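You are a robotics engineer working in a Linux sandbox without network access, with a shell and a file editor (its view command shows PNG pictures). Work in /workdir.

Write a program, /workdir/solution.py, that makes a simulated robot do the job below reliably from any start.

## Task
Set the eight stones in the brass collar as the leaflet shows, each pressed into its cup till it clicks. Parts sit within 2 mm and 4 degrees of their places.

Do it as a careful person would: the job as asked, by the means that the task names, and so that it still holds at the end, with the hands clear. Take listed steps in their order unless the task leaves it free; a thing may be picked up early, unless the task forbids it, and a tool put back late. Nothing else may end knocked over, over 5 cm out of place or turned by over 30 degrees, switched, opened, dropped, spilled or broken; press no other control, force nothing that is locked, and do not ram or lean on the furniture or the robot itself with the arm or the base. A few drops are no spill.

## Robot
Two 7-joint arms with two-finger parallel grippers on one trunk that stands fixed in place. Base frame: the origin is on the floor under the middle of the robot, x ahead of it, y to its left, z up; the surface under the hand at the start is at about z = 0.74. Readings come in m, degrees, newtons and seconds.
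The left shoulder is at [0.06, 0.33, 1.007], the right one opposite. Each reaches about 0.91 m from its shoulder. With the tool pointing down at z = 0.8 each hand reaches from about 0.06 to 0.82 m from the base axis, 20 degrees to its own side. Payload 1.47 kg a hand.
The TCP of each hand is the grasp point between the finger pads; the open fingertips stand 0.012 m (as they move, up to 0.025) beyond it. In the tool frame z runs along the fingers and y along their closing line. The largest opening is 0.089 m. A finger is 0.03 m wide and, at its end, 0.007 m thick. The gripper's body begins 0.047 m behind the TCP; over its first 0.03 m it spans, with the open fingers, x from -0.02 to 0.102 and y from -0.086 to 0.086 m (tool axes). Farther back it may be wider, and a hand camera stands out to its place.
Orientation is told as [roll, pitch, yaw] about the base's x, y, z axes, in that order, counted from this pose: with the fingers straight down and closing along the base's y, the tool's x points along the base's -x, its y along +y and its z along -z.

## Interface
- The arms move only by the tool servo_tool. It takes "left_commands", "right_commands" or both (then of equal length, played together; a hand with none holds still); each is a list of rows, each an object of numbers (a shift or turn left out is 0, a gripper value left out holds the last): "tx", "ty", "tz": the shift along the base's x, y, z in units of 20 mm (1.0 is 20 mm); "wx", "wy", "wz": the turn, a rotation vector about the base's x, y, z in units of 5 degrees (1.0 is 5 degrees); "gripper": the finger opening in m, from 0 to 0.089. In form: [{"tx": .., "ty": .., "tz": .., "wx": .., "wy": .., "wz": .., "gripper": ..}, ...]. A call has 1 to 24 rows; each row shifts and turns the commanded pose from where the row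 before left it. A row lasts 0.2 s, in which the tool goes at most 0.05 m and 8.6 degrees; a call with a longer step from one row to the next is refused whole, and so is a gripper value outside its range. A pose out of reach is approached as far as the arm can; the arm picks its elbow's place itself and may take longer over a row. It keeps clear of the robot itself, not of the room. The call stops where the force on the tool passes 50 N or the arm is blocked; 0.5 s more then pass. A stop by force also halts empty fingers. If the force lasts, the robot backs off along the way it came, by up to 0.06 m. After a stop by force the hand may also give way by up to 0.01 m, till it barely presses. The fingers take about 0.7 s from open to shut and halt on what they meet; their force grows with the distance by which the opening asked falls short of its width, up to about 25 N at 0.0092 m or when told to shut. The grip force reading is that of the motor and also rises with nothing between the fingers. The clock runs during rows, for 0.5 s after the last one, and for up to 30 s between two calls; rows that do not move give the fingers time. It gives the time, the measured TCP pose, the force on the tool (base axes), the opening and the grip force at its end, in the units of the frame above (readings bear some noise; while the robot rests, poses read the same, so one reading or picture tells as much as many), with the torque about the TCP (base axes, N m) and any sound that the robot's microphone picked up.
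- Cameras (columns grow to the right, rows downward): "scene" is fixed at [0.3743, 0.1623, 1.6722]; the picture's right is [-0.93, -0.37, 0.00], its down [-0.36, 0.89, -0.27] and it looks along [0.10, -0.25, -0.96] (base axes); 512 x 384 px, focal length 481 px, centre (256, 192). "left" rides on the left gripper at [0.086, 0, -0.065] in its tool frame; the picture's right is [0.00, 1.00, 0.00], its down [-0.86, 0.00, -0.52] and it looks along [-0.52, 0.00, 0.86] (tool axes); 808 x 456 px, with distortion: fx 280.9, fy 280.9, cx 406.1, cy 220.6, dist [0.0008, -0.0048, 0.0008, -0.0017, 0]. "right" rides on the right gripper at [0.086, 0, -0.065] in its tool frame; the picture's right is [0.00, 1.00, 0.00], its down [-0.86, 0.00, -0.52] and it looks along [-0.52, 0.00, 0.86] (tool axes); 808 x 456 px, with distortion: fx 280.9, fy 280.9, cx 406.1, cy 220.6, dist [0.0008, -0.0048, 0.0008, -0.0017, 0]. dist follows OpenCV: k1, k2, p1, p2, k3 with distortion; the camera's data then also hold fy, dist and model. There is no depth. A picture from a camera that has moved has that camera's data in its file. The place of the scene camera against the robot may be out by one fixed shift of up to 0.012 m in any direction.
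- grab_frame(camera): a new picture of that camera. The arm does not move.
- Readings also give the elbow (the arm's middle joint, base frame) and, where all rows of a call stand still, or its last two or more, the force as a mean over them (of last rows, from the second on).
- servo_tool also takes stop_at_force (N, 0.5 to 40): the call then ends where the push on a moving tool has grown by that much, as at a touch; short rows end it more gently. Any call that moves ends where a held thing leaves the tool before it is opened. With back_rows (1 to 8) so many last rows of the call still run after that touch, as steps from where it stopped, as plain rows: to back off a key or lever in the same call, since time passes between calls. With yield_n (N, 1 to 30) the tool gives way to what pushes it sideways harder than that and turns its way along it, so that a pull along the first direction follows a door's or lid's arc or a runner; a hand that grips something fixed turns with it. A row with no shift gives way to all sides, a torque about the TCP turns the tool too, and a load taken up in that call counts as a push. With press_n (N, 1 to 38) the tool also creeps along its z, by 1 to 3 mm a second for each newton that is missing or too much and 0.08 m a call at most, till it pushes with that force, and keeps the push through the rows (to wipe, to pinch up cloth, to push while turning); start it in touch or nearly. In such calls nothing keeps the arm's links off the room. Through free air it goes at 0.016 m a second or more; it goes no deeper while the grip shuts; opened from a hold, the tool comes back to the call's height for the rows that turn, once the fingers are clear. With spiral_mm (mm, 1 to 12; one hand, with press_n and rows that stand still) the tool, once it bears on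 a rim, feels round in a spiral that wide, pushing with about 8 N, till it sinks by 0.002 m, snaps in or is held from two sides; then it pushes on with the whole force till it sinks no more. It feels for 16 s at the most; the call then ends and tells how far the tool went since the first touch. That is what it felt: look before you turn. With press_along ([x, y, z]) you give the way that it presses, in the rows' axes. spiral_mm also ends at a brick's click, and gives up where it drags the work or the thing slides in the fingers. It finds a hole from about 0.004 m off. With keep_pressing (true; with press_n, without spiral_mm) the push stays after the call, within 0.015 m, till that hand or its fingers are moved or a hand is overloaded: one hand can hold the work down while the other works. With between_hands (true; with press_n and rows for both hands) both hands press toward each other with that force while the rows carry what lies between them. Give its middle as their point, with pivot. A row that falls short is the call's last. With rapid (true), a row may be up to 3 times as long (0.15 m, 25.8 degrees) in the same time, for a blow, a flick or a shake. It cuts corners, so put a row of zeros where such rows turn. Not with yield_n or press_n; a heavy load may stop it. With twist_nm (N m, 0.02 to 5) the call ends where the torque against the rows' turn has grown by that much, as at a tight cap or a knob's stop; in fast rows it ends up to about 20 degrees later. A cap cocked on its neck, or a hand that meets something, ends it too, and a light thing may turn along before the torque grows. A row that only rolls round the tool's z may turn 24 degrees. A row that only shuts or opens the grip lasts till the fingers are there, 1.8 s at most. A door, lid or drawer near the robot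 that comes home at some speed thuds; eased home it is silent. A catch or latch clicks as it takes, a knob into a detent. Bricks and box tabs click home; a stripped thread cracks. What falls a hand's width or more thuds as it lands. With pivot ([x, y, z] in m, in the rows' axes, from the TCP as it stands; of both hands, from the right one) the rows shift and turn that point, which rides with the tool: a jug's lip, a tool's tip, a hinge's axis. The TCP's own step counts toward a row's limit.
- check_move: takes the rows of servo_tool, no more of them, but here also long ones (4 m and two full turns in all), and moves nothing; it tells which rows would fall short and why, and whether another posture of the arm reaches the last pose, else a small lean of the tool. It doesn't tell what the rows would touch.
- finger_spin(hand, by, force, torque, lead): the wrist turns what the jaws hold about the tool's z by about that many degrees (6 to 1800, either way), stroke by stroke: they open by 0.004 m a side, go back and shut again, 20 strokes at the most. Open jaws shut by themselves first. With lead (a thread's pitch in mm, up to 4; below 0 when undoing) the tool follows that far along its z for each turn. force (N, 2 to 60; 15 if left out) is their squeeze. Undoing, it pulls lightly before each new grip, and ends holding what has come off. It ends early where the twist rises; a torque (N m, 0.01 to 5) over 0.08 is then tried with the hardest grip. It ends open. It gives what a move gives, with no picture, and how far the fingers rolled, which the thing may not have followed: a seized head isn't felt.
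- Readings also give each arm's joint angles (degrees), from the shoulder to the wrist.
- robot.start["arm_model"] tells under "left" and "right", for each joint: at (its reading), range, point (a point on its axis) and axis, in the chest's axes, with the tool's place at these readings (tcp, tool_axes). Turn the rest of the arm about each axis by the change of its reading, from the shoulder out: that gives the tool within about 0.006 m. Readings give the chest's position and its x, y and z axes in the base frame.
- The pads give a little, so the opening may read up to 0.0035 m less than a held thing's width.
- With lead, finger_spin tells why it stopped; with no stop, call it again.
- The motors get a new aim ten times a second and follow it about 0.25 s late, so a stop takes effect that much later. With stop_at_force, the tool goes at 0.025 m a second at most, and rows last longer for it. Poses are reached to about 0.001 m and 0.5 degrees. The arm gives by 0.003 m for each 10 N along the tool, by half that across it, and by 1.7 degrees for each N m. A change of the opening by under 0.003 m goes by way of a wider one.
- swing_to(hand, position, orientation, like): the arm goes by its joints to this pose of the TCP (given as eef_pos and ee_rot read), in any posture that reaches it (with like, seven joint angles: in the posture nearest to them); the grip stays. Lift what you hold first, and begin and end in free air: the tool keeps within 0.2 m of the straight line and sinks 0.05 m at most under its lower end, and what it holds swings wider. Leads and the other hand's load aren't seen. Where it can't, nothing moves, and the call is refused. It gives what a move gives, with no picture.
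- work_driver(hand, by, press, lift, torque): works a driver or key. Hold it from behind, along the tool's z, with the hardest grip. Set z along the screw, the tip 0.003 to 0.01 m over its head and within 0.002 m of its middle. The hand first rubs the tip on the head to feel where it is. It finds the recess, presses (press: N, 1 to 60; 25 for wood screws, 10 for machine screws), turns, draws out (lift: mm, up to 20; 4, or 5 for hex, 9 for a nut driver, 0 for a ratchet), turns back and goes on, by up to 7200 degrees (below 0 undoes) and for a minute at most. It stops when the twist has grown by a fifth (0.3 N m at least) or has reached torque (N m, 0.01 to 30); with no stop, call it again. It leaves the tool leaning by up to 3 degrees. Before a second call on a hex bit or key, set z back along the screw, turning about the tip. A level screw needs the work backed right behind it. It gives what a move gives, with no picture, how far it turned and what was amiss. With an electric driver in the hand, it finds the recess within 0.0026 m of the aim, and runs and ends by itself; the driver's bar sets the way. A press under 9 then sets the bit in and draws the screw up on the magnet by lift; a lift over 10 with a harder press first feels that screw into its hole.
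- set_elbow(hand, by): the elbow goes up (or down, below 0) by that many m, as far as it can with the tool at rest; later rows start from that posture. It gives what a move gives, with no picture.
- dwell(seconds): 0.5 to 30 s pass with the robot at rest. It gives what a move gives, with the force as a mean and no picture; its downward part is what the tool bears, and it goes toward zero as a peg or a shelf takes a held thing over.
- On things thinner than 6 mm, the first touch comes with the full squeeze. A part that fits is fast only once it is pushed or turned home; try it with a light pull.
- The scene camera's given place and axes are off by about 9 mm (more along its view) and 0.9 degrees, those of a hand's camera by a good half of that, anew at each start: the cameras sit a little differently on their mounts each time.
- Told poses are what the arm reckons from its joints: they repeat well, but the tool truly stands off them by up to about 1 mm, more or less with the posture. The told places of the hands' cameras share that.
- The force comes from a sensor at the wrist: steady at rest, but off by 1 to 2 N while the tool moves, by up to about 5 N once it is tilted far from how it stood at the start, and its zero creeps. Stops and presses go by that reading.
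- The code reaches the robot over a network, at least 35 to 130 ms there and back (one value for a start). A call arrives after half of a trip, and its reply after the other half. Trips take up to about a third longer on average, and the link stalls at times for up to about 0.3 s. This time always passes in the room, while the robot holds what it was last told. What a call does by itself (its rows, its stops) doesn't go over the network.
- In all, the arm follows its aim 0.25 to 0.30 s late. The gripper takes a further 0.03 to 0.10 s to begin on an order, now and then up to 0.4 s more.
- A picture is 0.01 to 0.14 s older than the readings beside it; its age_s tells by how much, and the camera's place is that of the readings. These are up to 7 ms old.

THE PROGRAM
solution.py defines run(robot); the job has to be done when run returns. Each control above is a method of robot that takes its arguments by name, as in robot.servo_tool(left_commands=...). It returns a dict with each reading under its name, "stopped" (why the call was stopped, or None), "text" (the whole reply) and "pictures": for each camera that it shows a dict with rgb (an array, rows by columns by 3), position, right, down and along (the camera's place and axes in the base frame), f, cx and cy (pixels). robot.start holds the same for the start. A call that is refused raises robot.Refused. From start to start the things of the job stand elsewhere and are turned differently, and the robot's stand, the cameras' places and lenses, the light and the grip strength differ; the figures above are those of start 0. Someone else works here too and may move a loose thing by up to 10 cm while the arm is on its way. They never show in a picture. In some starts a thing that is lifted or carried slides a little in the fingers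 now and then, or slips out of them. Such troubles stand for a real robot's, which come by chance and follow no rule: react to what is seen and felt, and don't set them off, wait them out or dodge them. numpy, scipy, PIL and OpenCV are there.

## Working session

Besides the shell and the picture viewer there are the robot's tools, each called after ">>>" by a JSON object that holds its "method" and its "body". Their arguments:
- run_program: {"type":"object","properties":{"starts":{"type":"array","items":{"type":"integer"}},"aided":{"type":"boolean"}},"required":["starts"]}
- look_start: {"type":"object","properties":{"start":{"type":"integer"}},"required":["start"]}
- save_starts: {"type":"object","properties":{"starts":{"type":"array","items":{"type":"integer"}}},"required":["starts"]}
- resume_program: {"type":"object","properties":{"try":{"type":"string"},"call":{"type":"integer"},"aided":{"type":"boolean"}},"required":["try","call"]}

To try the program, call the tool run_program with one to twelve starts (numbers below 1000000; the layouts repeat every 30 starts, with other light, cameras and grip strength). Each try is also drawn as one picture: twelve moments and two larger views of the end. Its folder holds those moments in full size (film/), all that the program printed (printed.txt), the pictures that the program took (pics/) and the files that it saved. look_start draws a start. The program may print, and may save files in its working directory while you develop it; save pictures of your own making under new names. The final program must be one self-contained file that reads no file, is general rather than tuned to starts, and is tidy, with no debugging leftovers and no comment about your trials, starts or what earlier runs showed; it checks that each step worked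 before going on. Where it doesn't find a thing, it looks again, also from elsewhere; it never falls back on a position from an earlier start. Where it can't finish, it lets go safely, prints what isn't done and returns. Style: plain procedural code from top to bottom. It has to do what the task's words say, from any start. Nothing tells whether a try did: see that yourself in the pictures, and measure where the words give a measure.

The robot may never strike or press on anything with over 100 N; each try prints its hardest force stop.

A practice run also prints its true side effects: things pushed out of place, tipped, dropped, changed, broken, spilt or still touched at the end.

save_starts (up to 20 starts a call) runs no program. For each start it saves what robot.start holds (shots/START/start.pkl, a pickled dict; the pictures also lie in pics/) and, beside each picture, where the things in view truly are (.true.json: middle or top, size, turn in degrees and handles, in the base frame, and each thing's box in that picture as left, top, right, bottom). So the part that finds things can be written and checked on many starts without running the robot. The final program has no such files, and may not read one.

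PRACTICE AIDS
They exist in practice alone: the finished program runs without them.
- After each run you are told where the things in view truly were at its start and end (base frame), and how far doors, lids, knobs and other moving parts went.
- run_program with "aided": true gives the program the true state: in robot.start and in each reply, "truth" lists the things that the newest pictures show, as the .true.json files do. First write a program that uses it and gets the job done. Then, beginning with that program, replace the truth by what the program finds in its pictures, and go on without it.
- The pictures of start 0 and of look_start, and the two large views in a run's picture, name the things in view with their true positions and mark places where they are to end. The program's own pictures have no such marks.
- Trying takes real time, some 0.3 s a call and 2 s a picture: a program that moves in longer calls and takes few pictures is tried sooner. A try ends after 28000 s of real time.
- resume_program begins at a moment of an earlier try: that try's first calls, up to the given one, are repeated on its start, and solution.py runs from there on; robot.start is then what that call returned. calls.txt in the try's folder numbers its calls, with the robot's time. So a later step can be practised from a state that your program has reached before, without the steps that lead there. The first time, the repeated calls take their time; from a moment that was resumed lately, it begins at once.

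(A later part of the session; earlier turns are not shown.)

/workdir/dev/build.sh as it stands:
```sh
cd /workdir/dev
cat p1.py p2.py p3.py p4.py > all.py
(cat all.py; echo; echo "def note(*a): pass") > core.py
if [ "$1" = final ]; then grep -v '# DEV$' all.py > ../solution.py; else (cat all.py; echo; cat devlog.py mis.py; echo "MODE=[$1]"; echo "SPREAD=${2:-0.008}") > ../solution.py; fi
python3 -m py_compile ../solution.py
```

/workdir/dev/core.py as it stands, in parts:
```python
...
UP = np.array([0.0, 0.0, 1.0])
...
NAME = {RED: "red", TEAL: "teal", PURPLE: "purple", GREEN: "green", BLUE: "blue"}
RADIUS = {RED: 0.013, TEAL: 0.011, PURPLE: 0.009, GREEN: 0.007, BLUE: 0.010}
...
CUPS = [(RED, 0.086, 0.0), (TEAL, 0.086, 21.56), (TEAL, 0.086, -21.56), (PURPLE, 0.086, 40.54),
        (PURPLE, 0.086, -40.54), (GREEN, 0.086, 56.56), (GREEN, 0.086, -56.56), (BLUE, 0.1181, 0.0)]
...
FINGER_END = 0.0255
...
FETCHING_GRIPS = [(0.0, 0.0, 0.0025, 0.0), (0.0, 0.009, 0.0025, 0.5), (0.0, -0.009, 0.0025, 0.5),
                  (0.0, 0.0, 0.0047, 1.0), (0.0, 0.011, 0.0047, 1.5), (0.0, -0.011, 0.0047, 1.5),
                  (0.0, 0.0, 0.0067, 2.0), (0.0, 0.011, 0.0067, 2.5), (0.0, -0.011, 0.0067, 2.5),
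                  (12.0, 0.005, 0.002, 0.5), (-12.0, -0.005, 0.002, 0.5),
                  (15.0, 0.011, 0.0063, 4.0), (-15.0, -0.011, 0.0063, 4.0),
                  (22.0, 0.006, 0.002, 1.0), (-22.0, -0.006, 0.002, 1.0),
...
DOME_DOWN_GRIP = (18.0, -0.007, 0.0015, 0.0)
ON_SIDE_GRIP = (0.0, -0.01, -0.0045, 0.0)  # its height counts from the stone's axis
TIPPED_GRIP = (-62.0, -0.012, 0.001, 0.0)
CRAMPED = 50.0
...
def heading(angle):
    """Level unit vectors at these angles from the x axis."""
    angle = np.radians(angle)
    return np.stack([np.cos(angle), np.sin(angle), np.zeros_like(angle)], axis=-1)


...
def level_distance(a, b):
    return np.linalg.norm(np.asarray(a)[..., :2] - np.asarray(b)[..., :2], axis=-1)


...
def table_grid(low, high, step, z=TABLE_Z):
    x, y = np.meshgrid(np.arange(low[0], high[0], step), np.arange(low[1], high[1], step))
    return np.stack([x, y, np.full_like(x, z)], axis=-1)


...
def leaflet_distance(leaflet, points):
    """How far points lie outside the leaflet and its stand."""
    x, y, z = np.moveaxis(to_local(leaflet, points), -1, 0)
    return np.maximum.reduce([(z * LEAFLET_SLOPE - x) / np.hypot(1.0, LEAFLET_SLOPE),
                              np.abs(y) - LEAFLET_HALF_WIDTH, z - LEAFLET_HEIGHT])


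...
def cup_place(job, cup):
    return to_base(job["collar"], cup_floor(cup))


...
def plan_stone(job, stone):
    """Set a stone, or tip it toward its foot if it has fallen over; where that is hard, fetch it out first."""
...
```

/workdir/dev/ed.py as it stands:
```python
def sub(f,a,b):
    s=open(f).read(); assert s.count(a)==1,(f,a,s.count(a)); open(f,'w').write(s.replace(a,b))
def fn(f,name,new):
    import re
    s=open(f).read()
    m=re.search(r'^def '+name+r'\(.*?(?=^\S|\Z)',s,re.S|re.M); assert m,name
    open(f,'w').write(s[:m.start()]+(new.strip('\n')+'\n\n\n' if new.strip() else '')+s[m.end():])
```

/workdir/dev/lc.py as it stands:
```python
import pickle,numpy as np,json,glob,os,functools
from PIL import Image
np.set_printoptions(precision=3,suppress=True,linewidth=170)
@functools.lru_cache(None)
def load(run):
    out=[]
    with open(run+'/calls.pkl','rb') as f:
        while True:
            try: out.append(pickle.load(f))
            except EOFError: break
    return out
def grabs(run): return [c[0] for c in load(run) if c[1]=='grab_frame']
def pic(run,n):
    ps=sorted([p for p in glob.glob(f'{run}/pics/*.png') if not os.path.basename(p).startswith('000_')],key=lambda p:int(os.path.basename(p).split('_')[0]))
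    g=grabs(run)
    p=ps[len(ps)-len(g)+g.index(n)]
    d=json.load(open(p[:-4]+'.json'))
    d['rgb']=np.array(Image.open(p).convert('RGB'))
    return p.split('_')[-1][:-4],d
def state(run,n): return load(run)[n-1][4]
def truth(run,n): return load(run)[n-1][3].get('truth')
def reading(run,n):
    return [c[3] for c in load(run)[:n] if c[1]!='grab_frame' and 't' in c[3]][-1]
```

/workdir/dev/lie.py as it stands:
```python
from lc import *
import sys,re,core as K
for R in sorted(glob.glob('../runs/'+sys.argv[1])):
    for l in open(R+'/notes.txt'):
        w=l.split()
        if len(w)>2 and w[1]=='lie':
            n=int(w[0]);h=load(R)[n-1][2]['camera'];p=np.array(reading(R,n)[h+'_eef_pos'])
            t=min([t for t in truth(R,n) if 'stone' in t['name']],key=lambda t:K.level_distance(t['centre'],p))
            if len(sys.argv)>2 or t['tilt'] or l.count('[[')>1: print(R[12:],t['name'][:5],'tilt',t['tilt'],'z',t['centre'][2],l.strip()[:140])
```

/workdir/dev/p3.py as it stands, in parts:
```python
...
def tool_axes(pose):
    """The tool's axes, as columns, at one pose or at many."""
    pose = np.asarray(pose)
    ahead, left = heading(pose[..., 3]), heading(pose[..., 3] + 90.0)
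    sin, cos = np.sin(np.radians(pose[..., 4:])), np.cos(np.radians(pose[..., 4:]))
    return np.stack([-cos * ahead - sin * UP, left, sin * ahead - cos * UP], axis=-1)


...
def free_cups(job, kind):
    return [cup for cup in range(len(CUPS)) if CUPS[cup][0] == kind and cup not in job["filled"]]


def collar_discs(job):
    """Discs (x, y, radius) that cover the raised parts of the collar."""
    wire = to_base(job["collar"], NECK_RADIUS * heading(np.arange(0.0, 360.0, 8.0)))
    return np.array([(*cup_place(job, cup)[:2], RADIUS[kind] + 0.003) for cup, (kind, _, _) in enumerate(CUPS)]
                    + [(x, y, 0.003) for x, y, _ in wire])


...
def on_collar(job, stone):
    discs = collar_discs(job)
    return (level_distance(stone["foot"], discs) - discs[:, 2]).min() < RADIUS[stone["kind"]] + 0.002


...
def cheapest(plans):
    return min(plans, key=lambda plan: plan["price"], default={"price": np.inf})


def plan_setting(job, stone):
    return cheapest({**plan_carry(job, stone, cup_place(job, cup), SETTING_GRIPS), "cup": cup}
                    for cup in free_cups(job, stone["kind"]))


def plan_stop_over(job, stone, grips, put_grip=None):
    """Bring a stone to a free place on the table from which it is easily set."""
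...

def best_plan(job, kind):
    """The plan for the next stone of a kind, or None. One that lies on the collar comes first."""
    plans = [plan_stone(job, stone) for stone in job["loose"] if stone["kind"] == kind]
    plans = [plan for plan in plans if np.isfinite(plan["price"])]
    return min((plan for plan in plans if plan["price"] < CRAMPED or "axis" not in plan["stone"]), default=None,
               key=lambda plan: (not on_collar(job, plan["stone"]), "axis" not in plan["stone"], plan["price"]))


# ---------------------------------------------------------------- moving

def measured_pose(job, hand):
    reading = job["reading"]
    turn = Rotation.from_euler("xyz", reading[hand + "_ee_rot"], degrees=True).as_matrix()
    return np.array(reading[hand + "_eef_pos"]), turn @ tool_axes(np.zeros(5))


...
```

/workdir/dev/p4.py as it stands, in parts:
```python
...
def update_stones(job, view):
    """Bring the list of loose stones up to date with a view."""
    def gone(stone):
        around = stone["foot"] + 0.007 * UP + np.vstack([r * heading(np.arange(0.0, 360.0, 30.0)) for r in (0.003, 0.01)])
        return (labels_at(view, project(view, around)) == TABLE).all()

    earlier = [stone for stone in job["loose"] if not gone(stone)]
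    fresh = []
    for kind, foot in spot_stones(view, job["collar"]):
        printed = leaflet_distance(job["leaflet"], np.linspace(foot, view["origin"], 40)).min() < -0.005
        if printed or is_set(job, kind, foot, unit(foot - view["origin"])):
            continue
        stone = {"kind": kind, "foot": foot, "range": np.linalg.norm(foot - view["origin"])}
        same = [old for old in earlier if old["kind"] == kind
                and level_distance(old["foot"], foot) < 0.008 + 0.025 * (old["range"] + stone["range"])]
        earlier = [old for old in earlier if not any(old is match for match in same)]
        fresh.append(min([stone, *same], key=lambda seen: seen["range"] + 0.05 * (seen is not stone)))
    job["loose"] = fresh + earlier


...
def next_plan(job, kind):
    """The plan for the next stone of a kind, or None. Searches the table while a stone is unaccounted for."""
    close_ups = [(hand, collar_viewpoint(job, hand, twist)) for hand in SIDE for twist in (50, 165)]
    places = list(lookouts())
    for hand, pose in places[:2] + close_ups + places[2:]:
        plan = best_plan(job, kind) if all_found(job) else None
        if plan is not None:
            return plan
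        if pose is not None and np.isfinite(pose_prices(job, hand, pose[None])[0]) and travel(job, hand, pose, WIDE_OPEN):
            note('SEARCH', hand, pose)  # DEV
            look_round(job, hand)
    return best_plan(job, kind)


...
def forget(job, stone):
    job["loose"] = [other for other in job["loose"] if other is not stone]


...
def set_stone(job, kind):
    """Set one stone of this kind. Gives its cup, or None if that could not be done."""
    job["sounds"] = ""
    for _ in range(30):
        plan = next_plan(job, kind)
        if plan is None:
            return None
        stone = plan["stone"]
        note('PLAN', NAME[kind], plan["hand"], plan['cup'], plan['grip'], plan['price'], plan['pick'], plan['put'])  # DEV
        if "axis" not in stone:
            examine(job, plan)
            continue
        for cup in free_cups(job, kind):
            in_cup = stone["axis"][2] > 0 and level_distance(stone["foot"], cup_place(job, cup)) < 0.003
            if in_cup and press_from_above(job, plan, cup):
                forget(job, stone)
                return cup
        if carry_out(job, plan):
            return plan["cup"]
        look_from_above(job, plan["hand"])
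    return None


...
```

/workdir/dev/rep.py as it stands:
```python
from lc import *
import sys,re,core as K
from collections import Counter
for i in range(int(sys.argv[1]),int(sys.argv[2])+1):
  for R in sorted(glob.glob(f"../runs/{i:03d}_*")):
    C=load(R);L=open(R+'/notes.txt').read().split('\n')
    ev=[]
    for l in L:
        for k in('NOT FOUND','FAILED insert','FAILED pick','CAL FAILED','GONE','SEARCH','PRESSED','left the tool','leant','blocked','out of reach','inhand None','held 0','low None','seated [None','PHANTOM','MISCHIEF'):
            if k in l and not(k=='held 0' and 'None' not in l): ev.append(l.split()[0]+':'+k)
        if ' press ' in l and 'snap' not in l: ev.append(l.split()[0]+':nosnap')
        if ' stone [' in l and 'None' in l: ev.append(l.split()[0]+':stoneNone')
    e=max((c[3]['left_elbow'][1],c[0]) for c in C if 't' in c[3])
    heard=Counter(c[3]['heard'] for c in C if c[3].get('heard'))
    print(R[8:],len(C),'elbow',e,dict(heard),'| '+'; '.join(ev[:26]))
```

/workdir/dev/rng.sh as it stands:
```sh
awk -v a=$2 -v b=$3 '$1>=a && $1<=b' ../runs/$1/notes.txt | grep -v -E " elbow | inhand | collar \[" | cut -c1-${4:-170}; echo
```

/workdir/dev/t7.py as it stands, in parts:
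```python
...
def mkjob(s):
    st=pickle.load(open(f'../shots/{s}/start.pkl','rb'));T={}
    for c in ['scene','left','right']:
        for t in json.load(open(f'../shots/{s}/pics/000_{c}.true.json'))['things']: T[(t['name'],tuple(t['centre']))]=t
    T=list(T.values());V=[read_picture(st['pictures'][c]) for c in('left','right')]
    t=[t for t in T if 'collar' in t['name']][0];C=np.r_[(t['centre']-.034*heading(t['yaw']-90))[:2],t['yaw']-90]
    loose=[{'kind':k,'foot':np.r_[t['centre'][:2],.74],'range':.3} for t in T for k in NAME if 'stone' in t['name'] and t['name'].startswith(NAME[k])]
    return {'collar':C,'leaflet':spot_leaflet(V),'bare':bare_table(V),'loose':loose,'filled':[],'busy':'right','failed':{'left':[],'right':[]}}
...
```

```bash
cd /workdir/dev && ls ../runs | tail -9 | tr '\n' ' '; python3 rep.py 16 16 | cut -c1-400; python3 lie.py '016_*' | grep -v "tilt 0 z 0.74[678]" | cut -c1-150; grep -h PRESSED ../runs/016_*/notes.txt; grep " collar \[" ../runs/016_start22/notes.txt | awk '{print $1,$3,$4,$5}' | awk 'NR%2==1' | tr '\n' ';' | cut -c1-900; echo; sh rng.sh 016_start12 150 200; sh rng.sh 016_start25 215 250
```

```text
011_start9 012_start12 012_start16 012_start20 012_start24 016_start12 016_start21 016_start22 016_start25 016_start12 265 elbow (0.466, 1) {'snap': 2} | 44:MISCHIEF; 73:MISCHIEF; 99:GONE; 109:MISCHIEF; 129:MISCHIEF; 142:PRESSED; 193:SEARCH; 197:SEARCH; 202:SEARCH; 205:SEARCH; 212:SEARCH; 215:SEARCH; 221:SEARCH; 225:SEARCH; 231:SEARCH; 237:SEARCH; 242:SEARCH; 246:SEARCH; 250:SEARCH; 252:NOT FOUND; 254:SEARCH; 256:NOT FOUND; 258:SEARCH; 260:NOT FOUND; 262:SEARCH; 264:NOT FOUND
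016_start21 567 elbow (0.453, 1) {'snap': 8} | 46:MISCHIEF; 76:MISCHIEF; 106:MISCHIEF; 119:left the tool; 125:MISCHIEF; 153:NOT FOUND; 332:PRESSED
016_start22 614 elbow (0.4651, 1) {'snap': 8} | 47:MISCHIEF; 77:MISCHIEF; 111:MISCHIEF; 130:MISCHIEF; 144:PRESSED; 214:SEARCH; 431:SEARCH
016_start25 314 elbow (0.4329, 1) {'snap': 4} | 43:MISCHIEF; 77:MISCHIEF; 106:MISCHIEF; 124:MISCHIEF; 138:PRESSED; 152:PRESSED; 241:SEARCH; 246:SEARCH; 251:SEARCH; 254:SEARCH; 261:SEARCH; 264:SEARCH; 270:SEARCH; 272:NOT FOUND; 274:SEARCH; 276:NOT FOUND; 279:SEARCH; 285:SEARCH; 290:SEARCH; 294:SEARCH; 298:SEARCH; 300:NOT FOUND; 302:SEARCH; 304:NOT FOUND; 307:SEARCH; 309:NOT FOUND
start12 red c tilt 0 z 0.751 138 lie [[[0. 0. 1.0] 0.743 2.8 0.743] [[-0. -0. -1.0] 0.774 -0.558 0.83]] 0.936
start12 teal  tilt 90 z 0.753 152 lie [[[0. 0. 1.0] 1.1 6.5 1.2] [[-0.105 -0.995 0.] 0.629 1.8 0.629]] 0.622
start21 red c tilt 170 z 0.75 135 lie [[[0. 0. 1.0] 0.863 5.4 0.863] [[-0. -0. -1.0] 0.826 1.6 0.826]] 0.9
start21 red c tilt 180 z 0.748 163 lie [[[0. 0. 1.0] 0.671 3.3 1.] [[-0. -0. -1.0] 0.544 -0.776 0.621]] 0.997
start21 red c tilt 90 z 0.753 192 lie [[[0. 0. 1.0] 1.1 7.1 1.8] [[0.309 -0.951 0.] 0.705 -0.246 0.73]] 0.967
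start21 red c tilt 180 z 0.748 225 lie [[[0. 0. 1.0] 0.411 3.6 0.774] [[-0. -0. -1.0] 0.4 -0.552 0.455]] 1.0
start21 red c tilt 90 z 0.753 260 lie [[[0. 0. 1.0] 1.1 6.8 1.8] [[-0.5 0.866 0.] 0.666 -0.714 0.737]] 0.956
start21 teal  tilt 0 z 0.751 328 lie [[[0. 0. 1.0] 0.43 3.4 0.43] [[-0. -0. -1.0] 0.576 -0.164 0.592]] 0.842
start22 red c tilt 0 z 0.751 140 lie [[[0. 0. 1.0] 0.711 3.4 0.711] [[-0. -0. -1.0] 0.708 -0.641 0.772]] 0.933
start22 teal  tilt 66 z 0.753 193 lie [[[0. 0. 1.0] 1.2 5.1 1.7] [[0.105 0.995 0.] 0.86 -0.073 0.867]] 0.756
start22 teal  tilt 180 z 0.747 229 lie [[[0. 0. 1.0] 0.42 3.0 0.718] [[-0. -0. -1.0] 0.406 -0.453 0.451]] 0.981
start22 teal  tilt 89 z 0.751 257 lie [[[0. 0. 1.0] 1.0 4.8 1.5] [[-0.5 0.866 0.] 0.563 -0.156 0.579]] 0.969
start22 green tilt 90 z 0.747 409 lie [[[0. 0. 1.0] 0.926 0.61 0.987] [[0.914 0.407 0.] 0.47 -0.002 0.47]] 0.919
start22 green tilt 180 z 0.746 443 lie [[[0. 0. 1.0] 0.4 1.7 0.575] [[-0. -0. -1.0] 0.408 -0.213 0.43]] 1.0
start22 green tilt 89 z 0.747 471 lie [[[0. 0. 1.0] 0.835 0.793 0.915] [[-0.309 -0.951 0.] 0.481 0.009 0.482]] 0.878
start25 red c tilt 0 z 0.751 134 lie [[[0. 0. 1.0] 0.853 3.1 0.853] [[-0. -0. -1.0] 0.886 -0.826 0.968]] 0.942
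start25 teal  tilt 0 z 0.751 148 lie [[[0. 0. 1.0] 0.666 3.3 0.666] [[-0. -0. -1.0] 0.697 -0.109 0.708]] 0.9
142 PRESSED FROM ABOVE snap
332 PRESSED FROM ABOVE snap
144 PRESSED FROM ABOVE snap
138 PRESSED FROM ABOVE snap
152 PRESSED FROM ABOVE snap
66 [377.7 49.3 242.5];130 [376.7 50.0 242.8];172 [376.4 50.4 243.0];211 [376.8 50.2 243.1];247 [376.7 50.3 243.0];300 [376.8 50.5 243.1];314 [376.4 50.1 243.1];346 [377.8 49.1 242.7];384 [376.9 49.7 242.8];398 [376.9 49.8 242.9];433 [376.0 49.0 242.8];490 [377.9 49.6 242.7];514 [377.8 48.9 242.6];553 [376.7 49.8 242.8];565 [376.1 50.4 242.9];598 [377.4 49.6 242.6];610 [377.1 49.1 242.7];

152 lie [[[0. 0. 1.0] 1.1 6.5 1.2] [[-0.105 -0.995 0.] 0.629 1.8 0.629]] 0.622
152 PLAN teal left 2 [0. 0. 0.005 0.] 0.612 [0.543 0.337 0.77 69.8 0.] [0.579 0.066 0.772 45.1 0.]
165 lie [[[0. 0. 1.0] 0.195 0.059 0.201] [[-0. -0. -1.0] 0.283 -3.3 0.61]] 0.972
165 PLAN teal left 2 [0. 0. 0.005 0.] 0.292 [0.542 0.336 0.77 69.7 0.] [0.579 0.066 0.772 45.1 0.]
169 low [-0.327 -0.309 0.] 0.451 1.0
174 held 0.022 [-0.162 -0.217 30.8] [0.371 0.217 0.] 0.499 1.0
185 press 0.003 snap [0.137 0.017 0.475] [-2.3 1.4 5.4]
191 seated [[2 0.245 0.811 0.892]]
193 SEARCH left [0.45 0.2 1.1 5.0 0.]
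197 SEARCH right [0.45 -0.2 1.1 -5.0 0.]

221 press 0.003 snap [0.074 0.366 0.542] [-2.6 -0.8 8.9]
227 seated [[4 0.546 0.605 0.775]]
227 PLAN purple right 3 [0. 0. 0.005 0.] 50.0 [0.63 -0.058 0.77 -43.5 0.] [0.511 0.047 0.772 -32.1 0.]
236 lie [[[0. 0. 1.0] 0.358 0.153 0.073] [[-0. -0. -1.0] 0.377 -2.5 0.63]] 0.969
241 SEARCH left [0.45 0.2 1.1 5.0 0.]
246 SEARCH right [0.45 -0.2 1.1 -5.0 0.]
```

```bash
cd /workdir/dev && sh rng.sh 016_start22 1 66 150 | head -12; python3 - <<'E'
from lc import *
import core as K,sys
R='../runs/016_start22'
print([(n,[t['centre'][:2] for t in truth(R,n) if 'collar' in t['name']]) for n in grabs(R) if n<70])
R='../runs/016_start12'
n=[x for x in grabs(R) if x>152][0];j=dict(state(R,n));j['failed']={'left':[],'right':[]};j['busy']='left'
j['bare']=K.table_grid((0.34, -0.24), (0.68, 0.25), 0.02).reshape(-1, 3)
for s in j['loose']: print(K.NAME[s['kind']],s['foot'],s['range'],s.get('axis'))
s=[s for s in j['loose'] if 'axis' in s and s['kind']==K.TEAL][0]
print(K.plan_stone(j,s)['price'],j['filled'],[K.cup_place(j,c) for c in(0,1,3)])
E
```

```text
8 leaflet [0.594 -0.051 2.7] 0.84
20 cal left 3 [394.8 27.0 243.8] [0.894 2.1 -1.5 -0.36 -5.5 -5.1] 901 0.244 [0.129 0.101 0.153]
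34 cal right 3 [393.9 27.5 244.2] [-0.639 -7.0 -8.5 -5.3 -11.0 -6.1] 918 0.248 [0.142 0.154 0.18]
34 leaflet [0.587 -0.057 2.7] 0.905
34 loose [[red [419.5 -197.9]] [teal [417.6 -346.0]] [purple [527.8 -250.0]] [purple [490.2 213.3]] [green [527.5 57.5]] [green [362.7 165.9]] [blue [
47 lie [[[0. 0. 1.0] 0.196 -0.415 -0.063] [[-0. -0. -1.0] 0.21 -2.4 0.448]] 0.925
47 MISCHIEF green 5
51 low [0.257 -0.416 0.] 0.339 0.883
56 held 0.014 [0.623 -0.757 30.7] [0.004 -0.749 0.] 0.303 0.908

[(4, [[0.38, -0.003]]), (8, [[0.38, -0.003]]), (14, [[0.38, -0.003]]), (17, [[0.38, -0.003]]), (20, [[0.38, -0.003]]), (28, [[0.38, -0.003]]), (31, [[0.38, -0.003]]), (34, [[0.38, -0.003]]), (41, [[0.38, -0.003]]), (44, [[0.38, -0.003]]), (47, [[0.38, -0.003]]), (51, [[0.38, -0.003]]), (56, [[0.38, -0.003]]), (66, [[0.361, 0.02]])]
teal [0.541 0.014 0.742] 0.0 [-0.105 -0.995  0.   ]
green [ 0.542 -0.017  0.74 ] 0.1719687023643172 None
green [0.545 0.014 0.74 ] 0.15398200250143002 None
purple [0.625 0.192 0.74 ] 0.2426673920835349 None
blue [0.518 0.194 0.74 ] 0.19338475323324777 None
purple [ 0.41 -0.3   0.74] 0.3095344173782066 None
teal [0.543 0.337 0.74 ] 0.3520522155077592 None
green [0.48  0.222 0.74 ] 0.402799541294963 None
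52.34945229882518 [0] [array([0.556, 0.043, 0.742]), array([0.543, 0.014, 0.742]), array([ 0.542, -0.014,  0.742])]
```

```bash
cd /workdir/dev && python3 - <<'E'
from ed import *
sub('p4.py','''    job["loose"] = fresh + earlier
''','''    job["loose"] = [stone for stone in fresh + earlier if not any(is_sheen(stone, other) for other in fresh + earlier)]
''')
sub('p4.py','''    earlier = [stone for stone in job["loose"] if not gone(stone)]
''','''    def is_sheen(stone, larger):
        radius = RADIUS[larger["kind"]]
        return RADIUS[stone["kind"]] < radius and level_distance(stone["foot"], larger["foot"]) < radius + 0.002

    earlier = [stone for stone in job["loose"] if not gone(stone)]
''')
fn('p3.py','plan_stone','''
def plan_fetching(job, stone):
    on_its_side = stone.get("axis", UP)[2] == 0
    grips = [grip for grip in FETCHING_GRIPS if not on_its_side or grip[2] < RADIUS[stone["kind"]] - 0.002]
    return plan_stop_over(job, stone, grips)


def plan_stone(job, stone):
    """Set a stone, or tip it toward its foot if it has fallen over; where that is hard, fetch it out first."""
    upright = stone.get("axis", UP)[2]
    if on_collar(job, stone):
        return plan_fetching(job, stone)
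    if upright > 0:
        plan = plan_setting(job, stone)
    else:
        grip = DOME_DOWN_GRIP if upright < 0 else tuple(np.add(ON_SIDE_GRIP, [0.0, 0.0, RADIUS[stone["kind"]], 0.0]))
        plan = plan_stop_over(job, stone, [grip], TIPPED_GRIP)
    return plan if plan["price"] < (2.5 if upright > 0 else CRAMPED) else cheapest([plan, plan_fetching(job, stone)])
''')
fn('p3.py','best_plan','''
def best_plan(job, kind):
    """The plan for the next stone of a kind, or else for clearing away one that is in its way, or None."""
    def workable(plans):
        return [plan for plan in plans if plan["price"] < (CRAMPED if "axis" in plan.get("stone", {}) else np.inf)]

    wanted = [stone for stone in job["loose"] if stone["kind"] == kind]
    places = [stone["foot"] for stone in wanted] + [cup_place(job, cup) for cup in free_cups(job, kind)]
    in_the_way = [stone for stone in job["loose"]
                  if wanted and stone["kind"] != kind and level_distance(stone["foot"], places).min() < 0.045]
    plans = (workable(plan_stone(job, stone) for stone in wanted)
             or workable(plan_fetching(job, stone) for stone in in_the_way))
    return min(plans, default=None,
               key=lambda plan: (not on_collar(job, plan["stone"]), "axis" not in plan["stone"], plan["price"]))
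''')
sub('p4.py','''        for cup in free_cups(job, kind):
            in_cup''','''        for cup in free_cups(job, kind) if stone["kind"] == kind else []:
            in_cup''')
E
sh build.sh "(GREEN,5),(TEAL,1),(RED,0)" 0.0012; cat > t24.py <<'E'
# feasibility if the collar or a stone is moved by up to 10 cm
from t7 import *
from multiprocessing import Pool
def one(a):
    s,seed=a;rng=np.random.default_rng(seed*100+s);job=mkjob(s);C=job['collar'].copy()
    for _ in range(100):
        d=heading(rng.uniform(0,360))*rng.uniform(.03,.1);job['collar']=C+d
        D=collar_discs(job)
        if leaflet_distance(job['leaflet'],np.c_[D[:,:2],np.full(len(D),.74)]).min()>.03 and min(level_distance(x['foot'],D).min() for x in job['loose'])>.03: break
    else: return ''
    for kind,_,_ in CUPS:
        for _ in range(5):
            for x in job['loose']: x['axis']=UP
            p=best_plan(job,kind)
            if p is None: return f"{s} d{d[:2]} {NAME[kind]} cups {[cup_place(job,c)[:2] for c in free_cups(job,kind)]} leaf {[round(float(leaflet_distance(job['leaflet'],cup_place(job,c))),3) for c in free_cups(job,kind)]}"
            job['busy']=p['hand']
            if p['cup'] is None: tip=p['put'][:3]+tool_axes(p['put'])@[p['grip'][1],0,FINGER_END];p['stone']['foot']=np.r_[tip[:2],.74]
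            else: forget(job,p['stone']);job['filled'].append(p['cup']);break
    return 'ok'
if __name__=='__main__':
    with Pool(2) as p: r=p.map(one,[(s,k) for s in range(30) for k in range(3)],1)
    print(r.count('ok'),len(r));print('\n'.join(x for x in r if x not in('','ok')))
E
time python3 t24.py
```

```text
89 90
17 d[ 0.05 -0.06] green cups [array([0.73, 0.  ])] leaf [0.122]
real	3m9.812s
user	6m0.100s
sys	0m5.193s
```

```bash
cd /workdir/dev; cat build.sh; wc -l p*.py; ls ../runs | tail -20
```

```text
cd /workdir/dev
cat p1.py p2.py p3.py p4.py > all.py
(cat all.py; echo; echo "def note(*a): pass") > core.py
if [ "$1" = final ]; then grep -v '# DEV$' all.py > ../solution.py; else (cat all.py; echo; cat devlog.py mis.py; echo "MODE=[$1]"; echo "SPREAD=${2:-0.008}") > ../solution.py; fi
python3 -m py_compile ../solution.py
  162 p1.py
  337 p2.py
  341 p3.py
  438 p4.py
   29 ph.py
 1307 total
008_start23
008_start7
009_start4
009_start5
010_start4
010_start5
011_start1
011_start17
011_start2
011_start23
011_start7
011_start9
012_start12
012_start16
012_start20
012_start24
016_start12
016_start21
016_start22
016_start25
```

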